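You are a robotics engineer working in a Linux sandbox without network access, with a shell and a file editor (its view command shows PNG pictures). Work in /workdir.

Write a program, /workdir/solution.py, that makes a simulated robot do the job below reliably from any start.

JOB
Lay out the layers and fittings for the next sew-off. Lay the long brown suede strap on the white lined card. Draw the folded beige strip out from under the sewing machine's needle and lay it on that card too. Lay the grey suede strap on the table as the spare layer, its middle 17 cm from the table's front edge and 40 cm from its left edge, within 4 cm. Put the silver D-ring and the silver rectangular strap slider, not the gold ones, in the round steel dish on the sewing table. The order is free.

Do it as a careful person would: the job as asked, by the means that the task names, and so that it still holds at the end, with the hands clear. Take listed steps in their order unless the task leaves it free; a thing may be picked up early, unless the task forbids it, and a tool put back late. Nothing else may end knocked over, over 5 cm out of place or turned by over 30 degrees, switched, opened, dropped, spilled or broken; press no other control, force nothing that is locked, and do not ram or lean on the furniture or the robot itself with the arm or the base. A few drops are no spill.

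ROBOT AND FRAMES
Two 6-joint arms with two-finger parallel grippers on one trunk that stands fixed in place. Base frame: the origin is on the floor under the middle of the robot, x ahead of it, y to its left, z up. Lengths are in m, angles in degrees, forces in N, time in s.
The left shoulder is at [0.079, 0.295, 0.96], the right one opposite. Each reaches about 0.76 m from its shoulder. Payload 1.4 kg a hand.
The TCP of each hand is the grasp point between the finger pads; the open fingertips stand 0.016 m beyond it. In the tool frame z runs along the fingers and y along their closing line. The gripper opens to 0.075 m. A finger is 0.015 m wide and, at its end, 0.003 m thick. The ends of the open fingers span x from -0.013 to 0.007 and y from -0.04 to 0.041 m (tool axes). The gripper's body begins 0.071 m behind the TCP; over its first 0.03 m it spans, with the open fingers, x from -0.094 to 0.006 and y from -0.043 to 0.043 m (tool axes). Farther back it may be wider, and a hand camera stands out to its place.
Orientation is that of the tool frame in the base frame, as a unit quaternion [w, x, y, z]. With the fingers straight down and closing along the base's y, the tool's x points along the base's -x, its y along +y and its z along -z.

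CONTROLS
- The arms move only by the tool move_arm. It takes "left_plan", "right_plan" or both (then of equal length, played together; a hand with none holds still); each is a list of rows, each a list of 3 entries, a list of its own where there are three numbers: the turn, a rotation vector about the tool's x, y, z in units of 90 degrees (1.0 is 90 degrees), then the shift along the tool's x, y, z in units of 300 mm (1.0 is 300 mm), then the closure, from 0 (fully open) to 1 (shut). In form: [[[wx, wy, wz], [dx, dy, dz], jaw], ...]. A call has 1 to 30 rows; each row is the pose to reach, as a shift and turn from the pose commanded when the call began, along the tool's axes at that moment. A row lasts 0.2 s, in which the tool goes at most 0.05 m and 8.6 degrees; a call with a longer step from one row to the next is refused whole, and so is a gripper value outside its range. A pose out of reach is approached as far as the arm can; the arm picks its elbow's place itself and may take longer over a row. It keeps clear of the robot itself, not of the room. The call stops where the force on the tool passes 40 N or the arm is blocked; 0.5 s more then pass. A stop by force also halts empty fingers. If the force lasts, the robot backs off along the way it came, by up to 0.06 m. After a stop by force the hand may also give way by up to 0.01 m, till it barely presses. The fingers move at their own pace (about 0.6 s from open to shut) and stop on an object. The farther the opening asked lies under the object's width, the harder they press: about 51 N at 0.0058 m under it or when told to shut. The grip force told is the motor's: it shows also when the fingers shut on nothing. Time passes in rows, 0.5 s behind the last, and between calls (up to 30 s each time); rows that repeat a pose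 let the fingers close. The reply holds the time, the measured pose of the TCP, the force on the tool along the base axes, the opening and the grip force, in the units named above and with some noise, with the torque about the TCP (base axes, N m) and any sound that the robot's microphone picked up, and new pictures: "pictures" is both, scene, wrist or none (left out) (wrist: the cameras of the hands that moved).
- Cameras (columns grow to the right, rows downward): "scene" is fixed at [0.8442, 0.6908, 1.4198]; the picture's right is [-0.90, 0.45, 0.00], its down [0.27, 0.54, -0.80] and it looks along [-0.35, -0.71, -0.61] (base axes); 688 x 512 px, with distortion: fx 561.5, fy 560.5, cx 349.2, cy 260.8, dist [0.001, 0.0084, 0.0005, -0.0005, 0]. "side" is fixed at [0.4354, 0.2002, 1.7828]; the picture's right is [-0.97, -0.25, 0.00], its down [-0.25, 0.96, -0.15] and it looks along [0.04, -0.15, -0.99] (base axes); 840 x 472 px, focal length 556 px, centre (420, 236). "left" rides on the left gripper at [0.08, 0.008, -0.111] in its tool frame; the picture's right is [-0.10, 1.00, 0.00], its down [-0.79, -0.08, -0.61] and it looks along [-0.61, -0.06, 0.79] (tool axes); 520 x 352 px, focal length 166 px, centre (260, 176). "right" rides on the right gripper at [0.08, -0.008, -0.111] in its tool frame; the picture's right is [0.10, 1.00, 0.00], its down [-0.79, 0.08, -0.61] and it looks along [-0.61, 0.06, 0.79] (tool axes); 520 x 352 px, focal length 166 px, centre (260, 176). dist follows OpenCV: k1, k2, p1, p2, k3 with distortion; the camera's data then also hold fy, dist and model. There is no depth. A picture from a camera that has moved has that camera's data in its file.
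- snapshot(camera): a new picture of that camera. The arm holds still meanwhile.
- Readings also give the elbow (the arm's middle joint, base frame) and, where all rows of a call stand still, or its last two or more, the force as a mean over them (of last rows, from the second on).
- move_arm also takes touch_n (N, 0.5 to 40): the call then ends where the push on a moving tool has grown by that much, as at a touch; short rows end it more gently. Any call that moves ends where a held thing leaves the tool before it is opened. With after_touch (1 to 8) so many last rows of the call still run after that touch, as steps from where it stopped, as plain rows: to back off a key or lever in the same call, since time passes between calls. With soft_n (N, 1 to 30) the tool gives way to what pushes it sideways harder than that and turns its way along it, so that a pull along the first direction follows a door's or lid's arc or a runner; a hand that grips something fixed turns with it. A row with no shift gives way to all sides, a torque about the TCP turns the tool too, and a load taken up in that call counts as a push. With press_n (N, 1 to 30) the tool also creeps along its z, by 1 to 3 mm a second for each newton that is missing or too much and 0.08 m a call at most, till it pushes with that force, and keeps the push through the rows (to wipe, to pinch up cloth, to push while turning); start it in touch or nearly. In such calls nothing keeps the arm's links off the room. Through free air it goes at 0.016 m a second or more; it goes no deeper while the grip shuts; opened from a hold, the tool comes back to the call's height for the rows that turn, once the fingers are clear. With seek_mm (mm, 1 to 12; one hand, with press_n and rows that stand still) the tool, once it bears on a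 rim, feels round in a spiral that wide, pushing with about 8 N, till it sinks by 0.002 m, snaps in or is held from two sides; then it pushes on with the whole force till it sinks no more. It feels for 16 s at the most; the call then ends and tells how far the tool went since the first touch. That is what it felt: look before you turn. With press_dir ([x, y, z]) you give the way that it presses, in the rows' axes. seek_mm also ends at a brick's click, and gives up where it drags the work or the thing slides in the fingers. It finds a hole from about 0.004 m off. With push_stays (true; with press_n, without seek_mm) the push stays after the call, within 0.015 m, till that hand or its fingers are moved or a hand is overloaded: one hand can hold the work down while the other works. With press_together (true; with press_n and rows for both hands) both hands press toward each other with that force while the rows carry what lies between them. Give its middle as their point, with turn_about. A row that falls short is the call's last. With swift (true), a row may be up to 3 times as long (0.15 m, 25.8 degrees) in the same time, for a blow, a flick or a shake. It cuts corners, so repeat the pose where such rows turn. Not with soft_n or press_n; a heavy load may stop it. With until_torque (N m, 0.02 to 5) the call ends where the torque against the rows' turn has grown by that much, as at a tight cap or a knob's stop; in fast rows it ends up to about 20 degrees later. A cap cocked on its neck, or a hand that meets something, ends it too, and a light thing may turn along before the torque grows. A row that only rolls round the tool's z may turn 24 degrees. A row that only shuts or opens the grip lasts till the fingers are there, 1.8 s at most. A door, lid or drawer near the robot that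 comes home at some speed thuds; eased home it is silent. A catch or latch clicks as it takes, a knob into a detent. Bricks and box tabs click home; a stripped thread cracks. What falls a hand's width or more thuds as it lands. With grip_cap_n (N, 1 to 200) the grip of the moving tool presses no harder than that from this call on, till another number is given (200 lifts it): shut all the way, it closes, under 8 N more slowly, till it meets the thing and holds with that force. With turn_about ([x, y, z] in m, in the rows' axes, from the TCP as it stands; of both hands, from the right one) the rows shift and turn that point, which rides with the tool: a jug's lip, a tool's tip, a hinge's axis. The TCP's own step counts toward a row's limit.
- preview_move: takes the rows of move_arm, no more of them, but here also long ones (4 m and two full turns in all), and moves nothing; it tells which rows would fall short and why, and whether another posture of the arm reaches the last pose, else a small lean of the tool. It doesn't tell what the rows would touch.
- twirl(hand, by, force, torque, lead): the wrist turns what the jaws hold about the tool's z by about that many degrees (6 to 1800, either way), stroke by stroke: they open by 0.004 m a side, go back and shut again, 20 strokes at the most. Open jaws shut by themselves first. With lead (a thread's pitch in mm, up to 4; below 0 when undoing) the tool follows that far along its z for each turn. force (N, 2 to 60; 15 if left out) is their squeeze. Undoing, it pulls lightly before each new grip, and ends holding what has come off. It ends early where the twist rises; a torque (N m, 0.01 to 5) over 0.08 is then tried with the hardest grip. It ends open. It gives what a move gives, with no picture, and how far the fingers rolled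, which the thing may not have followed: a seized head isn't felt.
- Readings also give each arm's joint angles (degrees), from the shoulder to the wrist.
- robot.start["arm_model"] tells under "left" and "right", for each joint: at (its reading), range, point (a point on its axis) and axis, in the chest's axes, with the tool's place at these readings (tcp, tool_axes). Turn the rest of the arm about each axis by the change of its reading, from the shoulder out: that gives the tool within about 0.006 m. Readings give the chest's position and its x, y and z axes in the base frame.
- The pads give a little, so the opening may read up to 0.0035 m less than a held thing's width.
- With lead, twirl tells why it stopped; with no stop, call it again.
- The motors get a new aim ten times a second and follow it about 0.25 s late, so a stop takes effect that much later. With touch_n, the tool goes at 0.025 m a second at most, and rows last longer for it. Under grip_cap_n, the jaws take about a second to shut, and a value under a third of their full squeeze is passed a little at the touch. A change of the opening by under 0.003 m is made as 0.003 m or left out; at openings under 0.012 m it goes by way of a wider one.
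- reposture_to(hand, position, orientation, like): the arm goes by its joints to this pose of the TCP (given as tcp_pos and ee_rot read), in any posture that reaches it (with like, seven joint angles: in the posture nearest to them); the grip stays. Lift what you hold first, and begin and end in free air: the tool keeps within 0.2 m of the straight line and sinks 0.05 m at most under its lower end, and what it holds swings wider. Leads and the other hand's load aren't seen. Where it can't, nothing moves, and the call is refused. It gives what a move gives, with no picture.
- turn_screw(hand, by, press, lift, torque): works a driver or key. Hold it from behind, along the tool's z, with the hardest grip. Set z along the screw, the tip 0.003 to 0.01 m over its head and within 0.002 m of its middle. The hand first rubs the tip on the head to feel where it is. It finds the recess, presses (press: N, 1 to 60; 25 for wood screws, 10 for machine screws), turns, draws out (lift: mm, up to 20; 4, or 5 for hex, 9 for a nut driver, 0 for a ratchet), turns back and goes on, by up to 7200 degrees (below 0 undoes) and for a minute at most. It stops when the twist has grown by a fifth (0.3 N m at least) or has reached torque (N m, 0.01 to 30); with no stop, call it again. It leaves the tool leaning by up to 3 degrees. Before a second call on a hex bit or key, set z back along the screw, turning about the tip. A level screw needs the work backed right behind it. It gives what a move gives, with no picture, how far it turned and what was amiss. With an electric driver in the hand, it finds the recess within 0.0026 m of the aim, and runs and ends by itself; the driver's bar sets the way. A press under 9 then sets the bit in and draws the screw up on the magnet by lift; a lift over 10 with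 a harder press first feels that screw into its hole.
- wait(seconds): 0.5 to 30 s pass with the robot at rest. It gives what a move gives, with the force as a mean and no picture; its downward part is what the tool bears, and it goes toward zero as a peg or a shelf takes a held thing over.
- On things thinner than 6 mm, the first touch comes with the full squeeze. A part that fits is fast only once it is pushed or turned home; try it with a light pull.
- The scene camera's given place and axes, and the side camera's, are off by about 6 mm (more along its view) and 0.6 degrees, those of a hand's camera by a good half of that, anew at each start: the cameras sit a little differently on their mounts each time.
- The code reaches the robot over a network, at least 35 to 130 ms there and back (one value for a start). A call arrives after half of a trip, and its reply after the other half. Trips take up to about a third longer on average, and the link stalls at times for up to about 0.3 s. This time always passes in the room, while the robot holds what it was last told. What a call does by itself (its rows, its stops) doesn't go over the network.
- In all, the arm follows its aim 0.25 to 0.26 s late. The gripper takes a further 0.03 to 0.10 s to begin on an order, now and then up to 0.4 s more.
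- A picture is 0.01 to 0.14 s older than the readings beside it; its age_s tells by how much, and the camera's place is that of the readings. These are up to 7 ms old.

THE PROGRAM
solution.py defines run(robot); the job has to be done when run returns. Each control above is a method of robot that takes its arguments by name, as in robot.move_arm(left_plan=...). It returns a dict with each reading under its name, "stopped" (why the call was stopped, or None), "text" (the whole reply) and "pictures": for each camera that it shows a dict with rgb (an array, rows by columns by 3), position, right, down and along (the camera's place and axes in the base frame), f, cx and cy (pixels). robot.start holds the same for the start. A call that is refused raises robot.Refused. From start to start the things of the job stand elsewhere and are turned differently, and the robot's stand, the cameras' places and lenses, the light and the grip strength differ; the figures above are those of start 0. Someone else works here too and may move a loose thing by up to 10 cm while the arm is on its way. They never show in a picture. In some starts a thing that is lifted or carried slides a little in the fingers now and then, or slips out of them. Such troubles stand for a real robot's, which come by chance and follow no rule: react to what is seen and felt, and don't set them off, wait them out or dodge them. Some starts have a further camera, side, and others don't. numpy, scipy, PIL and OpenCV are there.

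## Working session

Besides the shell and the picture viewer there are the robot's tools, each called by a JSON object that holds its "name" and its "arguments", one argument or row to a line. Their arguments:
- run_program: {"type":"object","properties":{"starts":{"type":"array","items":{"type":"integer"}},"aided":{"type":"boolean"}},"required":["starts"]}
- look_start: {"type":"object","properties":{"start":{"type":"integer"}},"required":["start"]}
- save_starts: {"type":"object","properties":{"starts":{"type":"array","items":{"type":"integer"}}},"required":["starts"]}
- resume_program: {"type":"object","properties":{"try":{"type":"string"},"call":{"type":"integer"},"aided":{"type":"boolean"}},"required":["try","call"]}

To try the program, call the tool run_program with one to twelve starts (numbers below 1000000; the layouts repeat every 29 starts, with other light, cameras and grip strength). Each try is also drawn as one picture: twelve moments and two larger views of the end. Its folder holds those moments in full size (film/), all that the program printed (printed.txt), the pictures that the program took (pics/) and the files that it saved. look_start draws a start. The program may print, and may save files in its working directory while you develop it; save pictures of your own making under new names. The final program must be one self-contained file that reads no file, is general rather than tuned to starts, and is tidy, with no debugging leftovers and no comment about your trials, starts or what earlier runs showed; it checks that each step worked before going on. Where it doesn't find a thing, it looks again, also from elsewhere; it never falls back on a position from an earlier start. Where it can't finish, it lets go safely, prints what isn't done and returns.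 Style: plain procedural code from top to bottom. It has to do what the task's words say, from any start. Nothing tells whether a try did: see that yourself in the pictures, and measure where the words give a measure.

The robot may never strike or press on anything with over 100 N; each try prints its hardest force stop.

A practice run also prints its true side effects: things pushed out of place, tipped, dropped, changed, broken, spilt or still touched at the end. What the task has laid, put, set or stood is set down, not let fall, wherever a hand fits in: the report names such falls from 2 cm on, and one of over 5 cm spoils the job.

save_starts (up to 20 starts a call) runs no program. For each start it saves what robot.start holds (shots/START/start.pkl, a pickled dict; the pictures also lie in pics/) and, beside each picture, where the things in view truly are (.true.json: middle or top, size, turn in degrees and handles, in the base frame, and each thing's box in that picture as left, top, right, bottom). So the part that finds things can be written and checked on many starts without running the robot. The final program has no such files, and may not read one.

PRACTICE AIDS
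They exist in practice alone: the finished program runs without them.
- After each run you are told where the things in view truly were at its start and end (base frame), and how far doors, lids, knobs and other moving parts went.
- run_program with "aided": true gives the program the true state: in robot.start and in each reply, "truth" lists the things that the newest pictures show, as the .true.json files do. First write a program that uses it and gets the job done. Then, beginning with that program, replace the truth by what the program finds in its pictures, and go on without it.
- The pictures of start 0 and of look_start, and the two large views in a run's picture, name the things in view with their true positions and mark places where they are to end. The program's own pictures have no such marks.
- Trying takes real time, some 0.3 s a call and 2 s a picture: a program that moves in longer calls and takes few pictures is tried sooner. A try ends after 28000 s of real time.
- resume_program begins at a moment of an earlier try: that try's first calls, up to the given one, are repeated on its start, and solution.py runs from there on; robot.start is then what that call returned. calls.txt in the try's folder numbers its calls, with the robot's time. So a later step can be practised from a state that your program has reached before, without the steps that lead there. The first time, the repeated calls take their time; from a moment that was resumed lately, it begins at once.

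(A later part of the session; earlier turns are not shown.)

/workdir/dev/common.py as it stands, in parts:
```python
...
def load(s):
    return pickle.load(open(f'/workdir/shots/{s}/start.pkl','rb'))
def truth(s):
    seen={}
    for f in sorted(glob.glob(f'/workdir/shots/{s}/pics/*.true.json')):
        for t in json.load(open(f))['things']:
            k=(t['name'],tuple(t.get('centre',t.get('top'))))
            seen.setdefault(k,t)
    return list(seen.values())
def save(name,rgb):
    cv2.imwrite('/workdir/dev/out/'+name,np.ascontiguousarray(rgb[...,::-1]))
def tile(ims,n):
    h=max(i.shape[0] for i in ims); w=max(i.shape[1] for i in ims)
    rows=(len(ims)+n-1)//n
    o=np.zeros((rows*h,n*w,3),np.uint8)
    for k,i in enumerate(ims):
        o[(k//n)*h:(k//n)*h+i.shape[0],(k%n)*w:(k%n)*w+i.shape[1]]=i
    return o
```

View /workdir/dev/out/w.png

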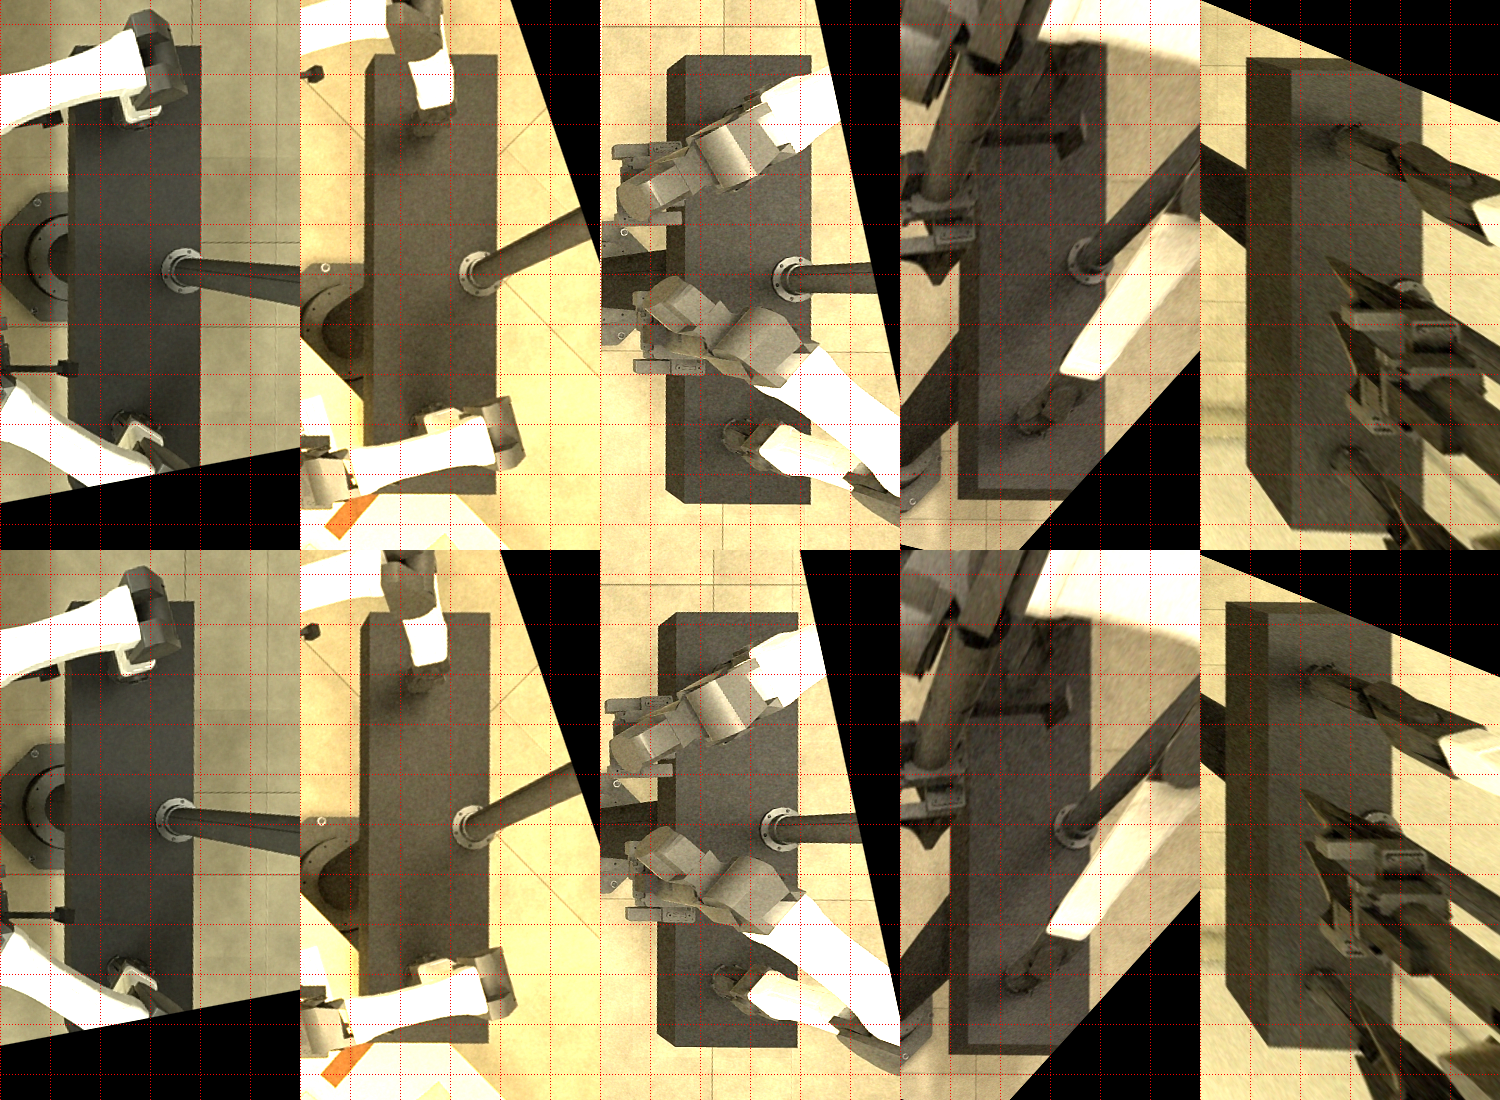

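```bash
cd /workdir; ls; ls dev; cat dev/p1_base.py
```

```text
dev
pics
runs
shots
solution.py
start0
calfit.py
calfit2.py
common.py
e1.py
e2.py
edgefit.py
explib.py
feat.py
geo.py
kin.py
out
p1_base.py
p2_see.py
t_see.py
truepose.py
"""Lay out the suede layers and the silver fittings on the sewing table.

The hand cameras first survey the table, which also shows how far each hand truly is from its
readings. Each thing is then looked at from close by, pinched, carried low, set down and checked.
Lengths are in m and angles in radians; a "place" is (x, y, yaw) in the base frame.
"""
import cv2
import numpy as np
from scipy.optimize import least_squares
from scipy.spatial.transform import Rotation

DEG = np.pi / 180
UP = np.array([0.0, 0.0, 1.0])
HANDS = ("left", "right")

# The table and the things on it. Table axes start at its front left corner, x going back, y left.
TABLE_Z = 0.76
TABLE_SIZE = (0.85, 1.52)
SPARE_SPOT = (0.17, -0.40)
BED_Z = TABLE_Z + 0.061
DISH_RADIUS, DISH_HEIGHT = 0.075, 0.042
CARD, BROWN, GREY, STRIP = "card", "brown strap", "grey strap", "beige strip"
RING, SLIDER, DISH = "D-ring", "strap slider", "dish"
SIZE = {CARD: (0.127, 0.076), BROWN: (0.150, 0.045), GREY: (0.150, 0.045), STRIP: (0.132, 0.038),
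        RING: (0.031, 0.025), SLIDER: (0.036, 0.031), DISH: (0.150, 0.150)}
TOP = {CARD: 0.001, BROWN: 0.002, GREY: 0.002, STRIP: 0.005, RING: 0.002, SLIDER: 0.002, DISH: DISH_HEIGHT}

# Brightness, blueness and redness, as logarithms of the ratio to the table top's.
COLOUR = {CARD: (0.10, 0.30, -0.07), BROWN: (-0.78, -0.41, 0.33), GREY: (-0.28, 0.11, -0.02),
          STRIP: (0.04, -0.05, 0.05)}
COLOUR_WEIGHT = np.array([0.6, 2.5, 4.0], np.float32)

# The hand, in tool axes.
TIP = np.array([0.0, 0.0, 0.016])
FULL_GAP = 0.075
JOINTS = [0, 1, 3, 4, 5, 6]


# ---------------------------------------------------------------- geometry

def turn(vector):
    return Rotation.from_rotvec(vector).as_matrix()


def turn_vector(matrix):
    return Rotation.from_matrix(matrix).as_rotvec()


def wrap(angle, period=2 * np.pi):
    return (angle + period / 2) % period - period / 2


def axes_of(place):
    return np.array([[np.cos(place[2]), np.sin(place[2])], [-np.sin(place[2]), np.cos(place[2])]])


def to_local(place, xy):
    return (np.asarray(xy)[..., :2] - place[:2]) @ axes_of(place).T


def to_base(place, xy):
    return np.asarray(xy) @ axes_of(place) + place[:2]


def at_height(xy, z):
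    xy = np.asarray(xy)[..., :2]
    return np.concatenate([xy, np.broadcast_to(z, xy.shape[:-1])[..., None]], -1)


def box_distance(local, half):
    """Signed distance of points from a box that is centred on the origin."""
    over = np.abs(local) - half
    return np.linalg.norm(np.maximum(over, 0), axis=-1) + np.minimum(over.max(-1), 0)


def inside_table(table, xy):
    """How far points lie inside the table's outline."""
    half = np.array(TABLE_SIZE) / 2
    return -box_distance(to_local(table, xy) - half * [1, -1], half)


# ---------------------------------------------------------------- the arms' kinematics

def read_arm(start, hand):
    """The arm's model in the base frame, with its errors still unknown."""
    model, chest = start["arm_model"][hand], np.array(start["chest position"])
    axes = np.array(model["axis"])[JOINTS]
    return {"at": np.radians(model["at"])[JOINTS], "range": np.radians(model["range"])[JOINTS],
            "point": np.array(model["point"])[JOINTS] + chest,
            "axis": axes / np.linalg.norm(axes, axis=1, keepdims=True),
            "tcp": model["tcp"] + chest, "tool": turn(turn_vector(np.transpose(model["tool_axes"]))),
            "joint error": np.zeros(6), "shift": np.zeros(3), "mount error": np.zeros(3)}


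def forward(arm, joints, true=True):
    """TCP, tool axes, joint places and joint axes at rows of joint readings: truly, or as read."""
    change = np.atleast_2d(joints) - arm["at"] + true * arm["joint error"]
    rotation = np.tile(np.eye(3), (len(change), 1, 1))
    shift = np.tile(true * arm["shift"], (len(change), 1))
    points, axes = [], []
    for j in range(6):
        points.append(rotation @ arm["point"][j] + shift)
        axes.append(rotation @ arm["axis"][j])
        rotation = rotation @ turn(change[:, j, None] * arm["axis"][j])
        shift = points[-1] - rotation @ arm["point"][j]
    return rotation @ arm["tcp"] + shift, rotation @ arm["tool"], np.stack(points, 1), np.stack(axes, 1)


def inverse(arm, tips, tools):
    """Joint readings that truly bring the fingertips to these poses, and whether each is reached."""
    tools = np.reshape(tools, (-1, 3, 3))
    tcps = tips - tools @ TIP
    wrists = tcps + tools @ [-0.044, 0, -0.167] - arm["point"][0]
    joints = np.tile(np.radians([0, 40, 75, 45, 90, 0]), (len(tools), 1))
    joints[:, 0] = np.arctan2(wrists[:, 1], wrists[:, 0]) * arm["axis"][0, 2]
    low, high = arm["range"].T + np.radians([[3, 3, 18, 3, 8, 4], [-3, -3, -12, -3, -8, -4]])
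    for _ in range(25):
        tcp, tool, points, axes = forward(arm, joints)
        miss = np.c_[tcps - tcp, 0.2 * turn_vector(tools @ tool.transpose(0, 2, 1))]
        jacobian = np.concatenate([np.cross(axes, tcp[:, None] - points), 0.2 * axes], 2)
        step = np.linalg.solve(jacobian @ jacobian.transpose(0, 2, 1) + 1e-4 * np.eye(6), jacobian @ miss[..., None])[..., 0]
        joints = np.clip(joints + step / np.maximum(1, 2 * np.abs(step).max(1, keepdims=True)), low, high)
    return joints, np.linalg.norm(miss, axis=1) < 0.001


def hand_axes(heading, tilt, lean=0.0):
    """Tool axes: fingers down and closing across the heading, then tilted ahead and leant sideways."""
    angles = np.stack(np.broadcast_arrays(heading, lean, -np.asarray(tilt)), -1)
    return Rotation.from_euler("ZXY", angles).as_matrix() @ np.diag([-1.0, 1.0, -1.0])
```

```bash
cd /workdir/dev; cat p2_see.py; cat t_see.py; cat common.py geo.py explib.py
```

```text
# ---------------------------------------------------------------- pictures

def log_colours(rgb):
    logs = np.log(cv2.GaussianBlur(rgb.astype(np.float32), (0, 0), 0.5) + 4)
    bright = logs[..., :2].mean(-1)
    return np.stack([bright, logs[..., 2] - bright, logs[..., 0] - logs[..., 1]], -1)


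def develop(world, name, shot):
    """A distortion-free picture, with its colours told relative to the table top's."""
    rgb = np.asarray(shot["rgb"])
    if shot.get("dist") is not None:
        lens = np.array([[shot["f"], 0, shot["cx"] - 0.5], [0, shot.get("fy", shot["f"]), shot["cy"] - 0.5], [0, 0, 1]])
        plain = lens.copy()
        plain[1, 1] = shot["f"]
        maps = cv2.initUndistortRectifyMap(lens, np.array(shot["dist"], float), None, plain, rgb.shape[1::-1], cv2.CV_32FC1)
        rgb = cv2.remap(rgb, *maps, cv2.INTER_LINEAR, borderMode=cv2.BORDER_REPLICATE)
    picture = {"name": name, "f": shot["f"], "centre": np.array([shot["cx"], shot["cy"]]) - 0.5,
               "position": np.array(shot["position"]), "colours": log_colours(rgb),
               "axes": np.column_stack([shot["right"], shot["down"], shot["along"]]),
               "joints": joints_of(world, name) if name in HANDS else None}
    sample = cv2.blur(picture["colours"], (4, 4))[::4, ::4].reshape(-1, 3)
    weight = np.exp(3 * np.minimum(sample[:, 0], np.percentile(sample[:, 0], 90)))
    if world["table"] is not None:
        rows, columns = np.mgrid[:rgb.shape[0]:4, :rgb.shape[1]:4]
        spots = on_plane(camera_of(world, picture), np.c_[columns.ravel(), rows.ravel()], TABLE_Z)
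        weight *= 0.02 + (inside_table(world["table"], spots) > 0.02) * (to_local(world["table"], spots)[:, 0] < 0.3)
    counts, blues, reds = np.histogram2d(sample[:, 1], sample[:, 2], (60, 60), ((-1.2, -0.2), (-0.15, 0.45)), weights=weight)
    blue, red = np.unravel_index(cv2.GaussianBlur(counts, (0, 0), 1.5).argmax(), counts.shape)
    near = (np.abs(sample[:, 1] - blues[blue]) < 0.06) & (np.abs(sample[:, 2] - reds[red]) < 0.04)
    picture["colours"] -= np.average(sample, 0, weights=weight * near + 1e-9).astype(np.float32)
    return picture


def joints_of(world, hand):
    return np.radians(world["reading"][hand + "_joint angles"])[JOINTS]


def camera_of(world, picture):
    """Where the picture's camera truly stood, as far as its errors are known."""
    if picture["name"] in HANDS:
        arm = world["arms"][picture["name"]]
        (read_tcp,), (read_tool,) = forward(arm, picture["joints"], False)[:2]
        (tcp,), (tool,) = forward(arm, picture["joints"])[:2]
        rotation = tool @ read_tool.T
        position = tcp + rotation @ (picture["position"] - read_tcp) + tool @ arm["mount error"]
    else:
        error = world["camera errors"][picture["name"]]
        rotation, position = turn(error[:3]), picture["position"] + error[3:]
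    return {"position": position, "axes": rotation @ picture["axes"], "f": picture["f"], "centre": picture["centre"]}


def project(camera, points):
    local = (points - camera["position"]) @ camera["axes"]
    ahead = local[..., 2:] > 0.01
    return np.where(ahead, camera["f"] * local[..., :2] / np.where(ahead, local[..., 2:], 1) + camera["centre"], -1e4)


def on_plane(camera, pixels, z):
    rays = at_height((pixels - camera["centre"]) / camera["f"], 1.0) @ camera["axes"].T
    length = (z - camera["position"][2]) / np.minimum(rays[..., 2], -1e-3)
    return camera["position"] + rays * length[..., None]


def top_view(world, picture, frame, low, high, step, z):
    """The picture laid onto a level plane: columns run along the frame's x, rows along its y."""
    camera = camera_of(world, picture)
    local = np.stack(np.meshgrid(np.arange(low[0], high[0], step), np.arange(low[1], high[1], step)), -1)
    points = at_height(to_base(frame, local), z)
    pixels = project(camera, points).astype(np.float32)
    seen = ((pixels > 1) & (pixels < np.array(picture["colours"].shape[1::-1]) - 2)).all(-1)
    seen &= pixel_size(camera, points) < 0.012
    colours = cv2.remap(picture["colours"], pixels[..., 0], pixels[..., 1], cv2.INTER_LINEAR)
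    return {"colours": colours, "seen": seen, "points": points, "pixels": pixels, "step": step,
            "yaw": frame[2], "camera": camera}


def pixel_size(camera, points):
    """The length of level ground that one pixel covers at these points."""
    rays = points - camera["position"]
    depth = np.maximum(rays @ camera["axes"][:, 2], 1e-3)
    return depth / camera["f"] * np.sqrt(np.linalg.norm(rays, axis=-1) / np.abs(rays[..., 2]))


def smooth(image, sigma):
    """A wide Gaussian blur, done at a smaller size."""
    small = cv2.resize(image, None, fx=min(1, 3 / sigma), fy=min(1, 3 / sigma), interpolation=cv2.INTER_AREA)
    return cv2.resize(cv2.GaussianBlur(small, (0, 0), min(sigma, 3)), image.shape[1::-1])


def table_view(world, picture, near, reach, step, z):
    """A top view round a spot, or of the table's front half, with shading and shadows taken out."""
    table = world["table"]
    middle = (0.22, -0.76) if near is None else to_local(table, near)
    half = np.array((0.26, 0.78) if near is None else (reach, reach))
    view = top_view(world, picture, table, middle - half, middle + half, step, z)
    colours, shade = view["colours"], 0
    view["seen"] &= inside_table(table, view["points"]) > -0.8 * (z - TABLE_Z)
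    for low, high in (((-0.7, -0.15, -0.04), (0.3, 0.07, 0.05)), ((-0.15, -0.05, -0.025), (0.2, 0.04, 0.025))):
        bare = view["seen"] & ((cv2.blur(colours - shade, (3, 3)) > low) & (cv2.blur(colours - shade, (3, 3)) < high)).all(-1)
        weight = bare.astype(np.float32)
        shade = smooth(colours * weight[..., None], 0.025 / step) / (smooth(weight, 0.025 / step)[..., None] + 0.005)
    view["colours"] = colours - shade
    return view


# ---------------------------------------------------------------- finding things

def best_fit(view, evidence, shape, reach, period):
    """Slide and turn a shape over the evidence; gives the best place and its score."""
    size = int(reach / view["step"])
    grid = np.stack(np.meshgrid(*[np.arange(-size, size + 1) * view["step"]] * 2), -1)
    padded = np.pad(evidence.astype(np.float32), size)
    angles, corner = np.arange(0, period, 12 * DEG), np.zeros(2, int)
    for _ in range(2):
        scores = np.array([cv2.matchTemplate(padded, shape(to_local(np.array([0, 0, a]), grid)).astype(np.float32), cv2.TM_CCORR)
                           for a in angles])
        best, *cell = np.unravel_index(scores.argmax(), scores.shape)
        place = np.append(view["points"][tuple(corner + cell)][:2], angles[best] + view["yaw"])
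        corner = np.maximum(np.array(cell) - 6, 0)
        padded = padded[corner[0]:cell[0] + 7 + 2 * size, corner[1]:cell[1] + 7 + 2 * size]
        angles = angles[best] + np.arange(-9, 9.1, 1.5) * DEG
    return place, float(scores.max())


def colour_evidence(view, name):
    """1 where the view has the thing's colour, -1 on bare table, 0 where something else hides both."""
    colours = cv2.GaussianBlur(view["colours"], (0, 0), 0.0015 / view["step"]) * COLOUR_WEIGHT
    wanted = COLOUR[name] * COLOUR_WEIGHT
    share = colours @ wanted / (wanted @ wanted)
    apart = np.linalg.norm(colours - np.clip(share, 0, 1.1)[..., None] * wanted, axis=-1)
    return np.clip(4 * share - 2, -1, 1) * (apart < 0.1 + 0.2 * np.linalg.norm(wanted)) * view["seen"]


def find_sheet(world, picture, name, near=None, reach=0.2):
    """The card or a layer: a rectangle of its own colour."""
    view = table_view(world, picture, near, reach, 0.003 if near is None else 0.002, TABLE_Z + TOP[name])
    evidence, half = colour_evidence(view, name), np.array(SIZE[name]) / 2

    def shape(local):
        distance = box_distance(local, half)
        return np.clip(0.5 - distance / view["step"], 0, 1) * view["step"] ** 2 / (4 * half.prod())

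    place, score = best_fit(view, evidence, shape, 0.085, np.pi)
    distance = box_distance(to_local(place, view["points"]), half)
    spill = (evidence[(distance > 0.008) & (distance < 0.02)] > 0).mean()
    return {"place": place, "score": score - spill, "view": view, "evidence": evidence}


def find_dish(world, picture, near=None, reach=0.25):
    """The dish: a disc of bare steel at the height of its rim."""
    view = table_view(world, picture, near, reach, 0.003, TABLE_Z + DISH_HEIGHT)
    bright, blue, red = np.moveaxis(cv2.GaussianBlur(view["colours"], (0, 0), 1.0), -1, 0)
    steel = (blue > 0.09) & (red < 0.05) & (bright > -1.3)
    bare = (blue < 0.06) & (bright > -0.6)
    evidence = (steel * 1.0 - bare) * view["seen"]

    def shape(local):
        radius = np.linalg.norm(local, axis=-1)
        disc, rim = radius < DISH_RADIUS - 0.002, (radius > DISH_RADIUS + 0.003) & (radius < DISH_RADIUS + 0.02)
        return 0.7 * disc / disc.sum() - 0.3 * rim / rim.sum()

    place, score = best_fit(view, evidence, shape, 0.1, 0.1)
    return {"place": place, "score": score, "view": view}


def wire_distance(name, local):
    """Distance from the middle line of a fitting's wire."""
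    x, y = local[..., 0], local[..., 1]
    if name == SLIDER:
        frame = np.abs(box_distance(local, np.array([0.0122, 0.0097])) - 0.004)
        return np.minimum(frame, np.hypot(x, np.maximum(np.abs(y) - 0.0137, 0)))
    bow = np.hypot(x, np.maximum(y + 0.003, 0)) - 0.0138
    return np.abs(np.maximum(bow, -0.0107 - y))


def wire_evidence(view):
    """How much each spot stands out from its near surroundings, positive if silvery, negative if golden."""
    levels = np.clip(view["colours"] * 100 + 160, 0, 255).astype(np.uint8)
    apart = (levels - cv2.medianBlur(levels, 21).astype(np.float32)) / 100
    return np.clip(0.6 * np.abs(apart[..., 0]) + 2.5 * apart[..., 1], -0.4, 0.4) * view["seen"]


def find_fittings(world, picture, near=None, reach=0.14):
    """The best silver D-ring and the best silver slider on the bare table, by name."""
    view = table_view(world, picture, near, reach, 0.001, TABLE_Z + TOP[RING])
    evidence = wire_evidence(view)
    grid = np.stack(np.meshgrid(*[np.arange(-28, 29) * 0.001] * 2), -1)
    radius = np.linalg.norm(grid, axis=-1)
    hoop, around = (radius > 0.009) & (radius < 0.019), (radius > 0.022) & (radius < 0.028)
    promise = cv2.filter2D(evidence, -1, hoop / hoop.sum()) - cv2.filter2D(np.abs(evidence), -1, around / around.sum())
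    bright, blue, red = np.moveaxis(cv2.blur(view["colours"], (5, 5)), -1, 0)
    bare = view["seen"] & (bright > -0.45) & (np.abs(blue) < 0.09) & (np.abs(red) < 0.05)
    promise[cv2.filter2D(bare.astype(np.float32), -1, around / around.sum()) < 0.45] = 0
    found = {}
    for _ in range(8):
        row, column = np.unravel_index(promise.argmax(), promise.shape)
        if promise[row, column] < 0.005:
            break
        cv2.circle(promise, (int(column), int(row)), 22, 0, -1)
        window = np.s_[max(row - 32, 0):row + 33, max(column - 32, 0):column + 33]
        part = dict(view, points=view["points"][window])
        blur = float(np.hypot(0.0014, 0.7 * pixel_size(view["camera"], view["points"][row, column])))
        fits = {}
        for name in (RING, SLIDER):
            def shape(local):
                wire, disc = np.exp(-0.5 * (wire_distance(name, local) / blur) ** 2), np.linalg.norm(local, axis=-1) < 0.025
                wire = (wire - wire[disc].mean()) * disc
                return wire / np.linalg.norm(wire)

            place, score = best_fit(part, evidence[window], shape, 0.025, 2 * np.pi if name == RING else np.pi)
            local = to_local(place, part["points"])
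            patch = evidence[window][np.linalg.norm(local, axis=-1) < 0.025]
            wire = wire_distance(name, local) < 0.002
            silvery = view["colours"][window][wire][:, 1].mean() > 0.02
            fits[name] = {"place": place, "score": silvery * score / (np.linalg.norm(patch - patch.mean()) + 0.3), "view": view}
        name = max(fits, key=lambda key: fits[key]["score"])
        if name not in found or fits[name]["score"] > found[name]["score"]:
            found[name] = fits[name]
    return found


import sys,time
sys.path.insert(0,'/workdir/dev')
from common import *
from geo import tabletf
exec(open('p1_base.py').read()+open('p2_see.py').read())
def mkworld(d,s=None):
    w={'reading':d,'arms':{h:read_arm(d,h) for h in HANDS},'camera errors':{'scene':np.zeros(6),'side':np.zeros(6)},'table':None}
    if s is not None:
        T=tabletf(s); o=T([-0.01,0.76,0]); v=T([1,0,0])-T([0,0,0]); w['table']=np.array([o[0],o[1],np.arctan2(v[1],v[0])])
    return w
def places(s):
    T=tabletf(s); o={}
    for t in truth(s):
        n={'job card':CARD,'D-ring':RING,'strap slider':SLIDER,'fittings dish':DISH}.get(t['name'])
        if n: o[n]=np.array([*t['centre'][:2],t['yaw']*DEG])
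        if t['name']=='suede strap':
            c=np.array(t['own_corners']); v=c[2]-c[1]
            o[BROWN if np.linalg.norm(T([0.16,0.36,0.76])-t['centre'])<0.03 else GREY]=np.array([*t['centre'][:2],np.arctan2(v[1],v[0])])
    return o
if __name__=='__main__':
  for s in range(int(sys.argv[1]),int(sys.argv[2])):
    d=load(s); w=mkworld(d,s); tr=places(s)
    for cam in sys.argv[3:]:
        t0=time.time(); p=develop(w,cam,d['pictures'][cam])
        f={n:find_sheet(w,p,n) for n in (CARD,BROWN,GREY)}; f[DISH]=find_dish(w,p); f.update(find_fittings(w,p))
        out=[]
        for n in (CARD,BROWN,GREY,DISH,RING,SLIDER):
            if n not in f: out.append('   --------   '); continue
            e=f[n]['place']-tr[n]; dd=np.linalg.norm(e[:2])*1000
            out.append('%.2f%s%3d/%3d'%(f[n]['score'],'!!' if dd>45 else '  ',dd,0 if n==DISH else wrap(e[2],2*np.pi if n==RING else np.pi)/DEG))
        print('%2d %5s'%(s,cam),' |'.join(out),'%.1f'%(time.time()-t0))
import pickle, json, glob, os, numpy as np, cv2
def load(s):
    return pickle.load(open(f'/workdir/shots/{s}/start.pkl','rb'))
def truth(s):
    seen={}
    for f in sorted(glob.glob(f'/workdir/shots/{s}/pics/*.true.json')):
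        for t in json.load(open(f))['things']:
            k=(t['name'],tuple(t.get('centre',t.get('top'))))
            seen.setdefault(k,t)
    return list(seen.values())
def save(name,rgb):
    cv2.imwrite('/workdir/dev/out/'+name,np.ascontiguousarray(rgb[...,::-1]))
def tile(ims,n):
    h=max(i.shape[0] for i in ims); w=max(i.shape[1] for i in ims)
    rows=(len(ims)+n-1)//n
    o=np.zeros((rows*h,n*w,3),np.uint8)
    for k,i in enumerate(ims):
        o[(k//n)*h:(k//n)*h+i.shape[0],(k%n)*w:(k%n)*w+i.shape[1]]=i
    return o
import numpy as np, cv2
def project(c,P):
    P=np.asarray(P,float)-c['position']
    x=P@c['right']; y=P@c['down']; z=P@c['along']
    z=np.where(z>1e-3,z,np.nan)
    x=x/z;y=y/z
    if 'dist' in c and c['dist'] is not None:
        k1,k2,p1,p2,k3=c['dist']; r=x*x+y*y; g=1+k1*r+k2*r*r+k3*r**3
        x,y=x*g+2*p1*x*y+p2*(r+2*x*x), y*g+p1*(r+2*y*y)+2*p2*x*y
    return np.stack([c['f']*x+c['cx'],c.get('fy',c['f'])*y+c['cy']],-1)
def ortho(c,x0,x1,y0,y1,res=0.001,z=0.76,T=None):
    xs=np.arange(x1,x0,-res); ys=np.arange(y1,y0,-res)
    X,Y=np.meshgrid(xs,ys,indexing='ij')
    P=np.stack([X,Y,np.full_like(X,z)],-1)
    if T is not None: P=T(P)
    uv=np.nan_to_num(project(c,P),nan=-1e4).astype(np.float32)
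    return cv2.remap(c['rgb'],uv[...,0]-0.5,uv[...,1]-0.5,cv2.INTER_LINEAR)
def tabletf(s):
    from common import truth
    tb=[t for t in truth(s) if t['name']=='sewing table front'][0]
    a=np.radians(tb['yaw']+90); R=np.array([[np.cos(a),-np.sin(a),0],[np.sin(a),np.cos(a),0],[0,0,1]])
    o=np.array([*tb['top'][:2],0])
    return lambda P:(np.asarray(P)-[0.12,0,0])@R.T+o
import numpy as np, cv2, pickle
from scipy.spatial.transform import Rotation as Rot
from scipy.optimize import least_squares
S={'log':[]}
def quatR(q): return Rot.from_quat([q[1],q[2],q[3],q[0]]).as_matrix()
def Rquat(R):
    q=Rot.from_matrix(R).as_quat(); return [float(q[3]),float(q[0]),float(q[1]),float(q[2])]
def rv(v): return Rot.from_rotvec(v).as_matrix()
def lg(R): return Rot.from_matrix(R).as_rotvec()
def toolR(yaw,tilt=0.0,tdir=None):
    """fingers down; yaw=0: closing along y, camera on the -x side. tilt: fingers lean toward the heading"""
    R=rv([0,0,np.radians(yaw)])@rv([0,-np.radians(tilt),0])@np.diag([-1.,1,-1])
    return R
def init(robot):
    S['robot']=robot; S['r']=robot.start; S['cmd']={}; S['jaw']={'left':0.,'right':0.}
    for h in ('left','right'): S['cmd'][h]=pose(h)
    S['log'].append(('start',{},robot.start))
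def pose(h):
    r=S['r']; return np.array(r[h+'_tcp_pos']),quatR(r[h+'_ee_rot'])
def call(name,**k):
    r=getattr(S['robot'],name)(**k)
    S['log'].append((name,k,r,{h:S['cmd'][h] for h in S['cmd']}))
    if 'left_tcp_pos' in r: S['r']=r
    return r
def show(h,tag=''):
    r=S['r']; p,R=pose(h); pc,Rc=S['cmd'][h]
    say(len(S['log'])-1,tag,'t',r['time_s'],'p',p,'dp',np.round((p-pc)*1000,1),'dR',np.round(np.degrees(lg(R@Rc.T)),1),'F',r[h+'_force'],'gap',r[h+'_finger_gap'],r[h+'_finger_force'],'q',r[h+'_joint angles'],r['stopped'] or '')
def move(h,p=None,R=None,jaw=None,step=0.03,ang=7,hold=1,tag='',**k):
    pc,Rc=S['cmd'][h]
    p=pc if p is None else np.array(p,float); R=Rc if R is None else R
    if jaw is not None: S['jaw'][h]=jaw
    d=Rc.T@(p-pc); w=lg(Rc.T@R)
    n=max(1,int(np.ceil(max(np.linalg.norm(d)/step,np.degrees(np.linalg.norm(w))/ang))))
    n=min(n,30-hold)
    rows=[[list(map(float,w*min(1,(i+1)/n)/(np.pi/2))),list(map(float,d*min(1,(i+1)/n)/0.3)),float(S['jaw'][h])] for i in range(n+hold)]
    S['cmd'][h]=(p,R)
    r=call('move_arm',**{h+'_plan':rows},**k)
    show(h,tag)
    if r['stopped']: S['cmd'][h]=pose(h)
    return r
def dump():
    pickle.dump(S['log'],open('log.pkl','wb'))
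def thing(name,k=0):
    return [t for t in S['robot'].start['truth'] if t['name']==name][k]
def say(*a):
    print(*a,file=open('say.txt','a'))
```

```bash
cd /workdir/dev; cat calfit2.py; cat edgefit.py | head -80; cat e2.py; python3 - <<'E'
from common import *
d=load(0)
print(d.keys())
for t in truth(0): print(t['name'],t.get('centre',t.get('top')),t.get('size'),t.get('yaw'))
E
```

```text
from edgefit import *
from kin import *
import sys,re
np.set_printoptions(linewidth=200,suppress=True)
for run in sys.argv[1:]:
    s=int(re.search(r'start(\d+)',run).group(1))
    L=pickle.load(open(run+'/log.pkl','rb')); print(run)
    for h in ('left','right'):
        arm=read_arm(L[0][2],h); obs=[]
        for l in L:
            r=l[2]
            if h in r['pictures']:
                dbg=[]; p=np.array(r[h+'_tcp_pos']); x,n,e,sd=fit(r['pictures'][h],s,truth(s),p,dbg)
                if sd[:3].max()<0.02: obs.append((r['pictures'][h],np.radians(r[h+'_joint angles'])[LIVE],dbg[0],x,p))
        def cam(x,c,q,mode):
            (p0,p1),(R0,R1),_,_=fk(arm,np.array([q,q+x[:6]]))
            Rc=np.c_[c['right'],c['down'],c['along']]; t=R0.T@(c['position']-p0); Rm=R0.T@Rc
            d=dict(c); 
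            if mode==1: p1=p1+x[12:15]
            if mode==2: p1=p0+x[12:15]
            if mode==3: p1=p0+x[12:15]+x[15:24].reshape(3,3)@(p0-[0.45,0,0.85])
            if mode==4: p1=p1+x[12:15]+x[15:24].reshape(3,3)@(p0-[0.45,0,0.85])
            d['position']=p1+R1@(t+x[9:12]); d['right'],d['down'],d['along']=(R1@rot(x[6:9])@Rm).T
            return d
        for mode in (2,3,4):
            def res(x):
                return np.concatenate([((project(cam(x,c,q,mode),P)-m)*n).sum(1) for c,q,(P,m,n),_,_ in obs]+[x[:6]/0.05,x[6:9]/0.006,x[9:12]/0.001,x[12:15]/0.05,x[15:]/0.05])
            sol=least_squares(res,np.zeros(24),loss='soft_l1',f_scale=0.7); x=sol.x
            print(h,mode,len(obs),'dq',np.degrees(x[:6]).round(1),'mount',np.degrees(x[6:9]).round(1),(x[9:12]*1000).round(1),'base',(x[12:15]*1000).round(1),(x[15:]*100).round(0),'med px',np.median(np.abs(sol.fun)).round(2),np.percentile(np.abs(sol.fun),90).round(2))
from feat import *
from truepose import moved,pts,quatR
from scipy.optimize import least_squares
from scipy import ndimage as ndi
SIG={'card':(0.1,0.3,-0.07),'brown':(-0.78,-0.41,0.33),'grey':(-0.28,0.11,-0.02),'table':(0.7,-0.15,0.02)}
WT=np.array([1,2.5,4.])
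def model(s,things):
    T=tabletf(s); out=[]
    def poly(C,name,closed=True,step=0.008):
        C=np.array(C); m=C.mean(0)
        for i in range(len(C) if closed else len(C)-1):
            a,b=C[i],C[(i+1)%len(C)]; L=np.linalg.norm(b-a); t=(b-a)/L
            n=np.array([-t[1],t[0],0]); n*=np.sign(n@(m-a))
            for u in np.arange(0.006,L-0.004,step): out.append((a+u*t,t,n,SIG[name]))
    for t in things:
        if t['name']=='job card': poly(pts(t)+[0,0,0.0007],'card')
        if t['name']=='suede strap': poly(np.c_[pts(t)[:,:2],[0.7625]*4],'brown' if np.linalg.norm(T([0.16,0.36,0.76])-t['centre'])<0.03 else 'grey')
    poly(T([[0.84,0.76,0.76],[-0.01,0.76,0.76],[-0.01,-0.76,0.76]]),'table',False,0.025)
    return [np.array(a) for a in zip(*out)]
def tableref(c,T):
    o=ortho(c,0,0.25,-0.4,0.65,0.004,T=T).reshape(-1,3); o=o[o.sum(1)>150]
    return np.log(np.median(o,0)+4)
def fit(c,s,things,about,dbg=None):
    P,Tn,N,Sg=model(s,things); F=feats(c['rgb'],tableref(c,tabletf(s)))
    x=np.zeros(6); H,W=F.shape[:2]
    for rng in (18,12,6,3,3):
        d=moved(c,x,about); uv=project(d,P); t=project(d,P+0.001*Tn)-uv; n=np.c_[-t[:,1],t[:,0]]; n/=np.linalg.norm(n,axis=1,keepdims=True)
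        n*=np.sign(((project(d,P+0.001*N)-uv)*n).sum(1))[:,None]
        ok=np.isfinite(uv).all(1)&(uv[:,0]>3)&(uv[:,0]<W-3)&(uv[:,1]>3)&(uv[:,1]<H-3)
        uv=np.nan_to_num(uv);n=np.nan_to_num(n)
        o=np.arange(-rng-2,rng+2.01,0.5); q=(uv[:,None]+o[None,:,None]*n[:,None]-0.5).astype(np.float32)
        pr=cv2.remap(F.astype(np.float32),q[...,0],q[...,1],cv2.INTER_LINEAR,borderMode=cv2.BORDER_REPLICATE)
        ins,out=pr[:,8:],pr[:,:-8]; st=(ins-out)*WT; sg=Sg*WT; nn=np.linalg.norm(sg,axis=1)
        a=(st*sg[:,None]).sum(-1)/nn[:,None]**2; off=np.linalg.norm(st-a[...,None]*sg[:,None],axis=-1)/nn[:,None]
        tb=Sg[:,0]>0.5
        tside=np.where(tb[:,None,None],ins,out)
        good=(a>0.45)&(off<0.5*a)&(np.abs(tside[...,0])<0.6)&(np.abs(tside[...,1])<0.12)&((a<1.6)|tb[:,None])
        g=((pr[:,5:-3]-pr[:,3:-5])*WT*sg[:,None]).sum(-1)
        g=np.where(good,g,0); k=np.clip(g.argmax(1),1,g.shape[1]-2); i=np.arange(len(k))
        g0,g1,g2=g[i,k-1],g[i,k],g[i,k+1]; ok&=(g0>0)&(g1>0)&(g2>0)
        e=o[4:-4][k]+0.5*np.clip(0.5*(g0-g2)/np.minimum(g0-2*g1+g2,-1e-9),-.5,.5)
        m=uv+e[:,None]*n
        res=lambda x:np.r_[np.nan_to_num(((project(moved(c,x,about),P[ok])-m[ok])*n[ok]).sum(1)),x[:3]/0.05,x[3:]/0.01]
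        sol=least_squares(res,x,loss='cauchy',f_scale=rng/5); x=sol.x
    if dbg is not None:
        g=np.abs(sol.fun[:-6])<1.2; dbg.append((P[ok][g],m[ok][g],n[ok][g]))
    cov=np.linalg.inv(sol.jac.T@sol.jac)
    return x,ok.sum(),np.median(np.abs(sol.fun[:-6])) if ok.any() else 9,np.sqrt(np.diag(cov))
if __name__=='__main__':
    import sys,re
    for run in sys.argv[1:]:
        s=int(re.search(r'start(\d+)',run).group(1))
        L=pickle.load(open(run+'/log.pkl','rb')); print(run)
        for l in L:
            r=l[2]
            for h in ('left','right'):
                if h in r['pictures']:
                    p=np.array(r[h+'_tcp_pos']); x,n,e,sd=fit(r['pictures'][h],s,truth(s),p)
                    if sd[:3].max()>0.012: continue
                    q=np.array(r[h+'_joint angles']); a=np.radians(q[0]*(-1 if h=='left' else 1)); A=np.array([[np.cos(a),np.sin(a),0],[-np.sin(a),np.cos(a),0],[0,0,1]])
                    print(h[0],np.round(q[[0,1,3,4,5,6]]).astype(int),'rot(rad,tan,z)',np.round(np.degrees(A@x[:3]),1),'mm',np.round(A@x[3:]*1000).astype(int),n,round(e,2),np.round(np.degrees(sd[:3].max()),1))
def run(robot):
    init(robot)
    try:
        for h,sg in (('left',1),('right',-1)):
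            p0,R0=pose(h)
            b=np.array([0.06,0.3*sg])
            for (az,r,z,tilt,roll) in [(0,0.36,0.98,0,0),(0,0.42,0.88,0,0),(-20,0.42,0.86,0,40),(-20,0.42,0.86,0,-40),(-20,0.40,0.86,0,-85),(-30,0.45,0.86,10,0),(-30,0.40,0.86,0,70),(-25,0.5,0.88,25,0),(-25,0.54,0.90,40,0),(-10,0.46,0.9,10,20),(-35,0.46,0.9,10,-20),(-10,0.40,0.95,0,0)]:
                a=np.radians(az*sg)
                p=[b[0]+r*np.cos(a),b[1]+r*np.sin(a),z]
                R=toolR(az*sg,tilt)@rv([0,0,np.radians(roll)])
                move(h,p,R,pictures='wrist',step=0.045,ang=8)
            move(h,[0.3,0.42*sg,1.0],toolR(20*sg),step=0.045)
    finally:
        dump()
dict_keys(['stopped', 'text', 'time_s', 'left_tcp_pos', 'left_ee_rot', 'left_force', 'left_moment', 'left_finger_gap', 'left_finger_force', 'left_joint angles', 'left_elbow', 'right_tcp_pos', 'right_ee_rot', 'right_force', 'right_moment', 'right_finger_gap', 'right_finger_force', 'right_joint angles', 'right_elbow', 'chest position', 'chest axes', 'pictures', 'arm_model'])
suede strap [0.5, 0.21, 0.761] None None
job card [0.551, 0.086, 0.76] [0.127, 0.076, 0.001] -1.0
folded suede strip [0.752, -0.05, 0.83] None None
suede strap [0.481, 0.399, 0.761] None None
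sewing table front [0.46, -0.15, 0.76] [1.44, 0.24] -90.0
D-ring [0.381, -0.021, 0.762] [0.031, 0.025, 0.004] 131.0
fittings dish [0.466, -0.144, 0.781] [0.15, 0.146, 0.042] 1.0
strap slider [0.467, 0.015, 0.762] [0.036, 0.031, 0.004] 148.0
doubled suede offcut [0.673, 0.225, 0.762] None None
doubled suede offcut [0.678, 0.295, 0.762] None None
doubled suede offcut [0.689, 0.149, 0.762] None None
zigzag slider [0.701, -0.15, 1.001] None None
```

View /workdir/start0/pics/000_scene.png

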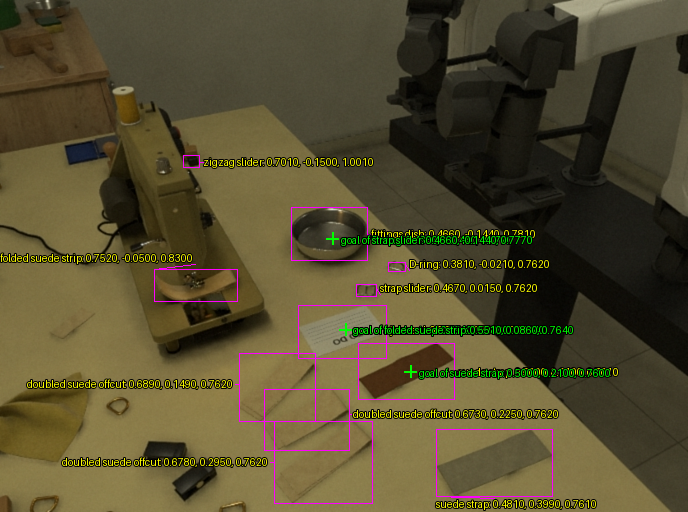

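View /workdir/start0/pics/000_side.png

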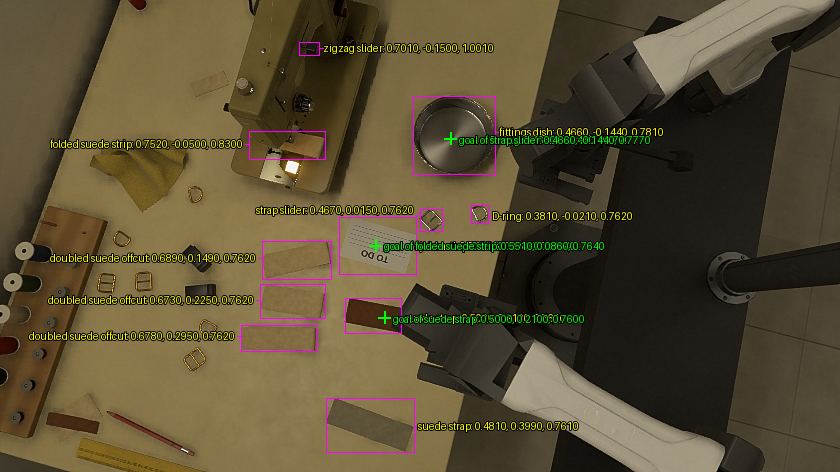

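```bash
cd /workdir/dev; python3 - <<'E'
from common import *
L=pickle.load(open('/workdir/runs/004_start10/log.pkl','rb'))
ims=[]
for l in L:
    for h in ('left','right'):
        if h in l[2]['pictures']: ims.append(l[2]['pictures'][h]['rgb'])
print(len(ims))
save('a.png',tile([ims[i] for i in (0,1,2,3,6,10,14,16,19)],3))
E
```

```text
26
```

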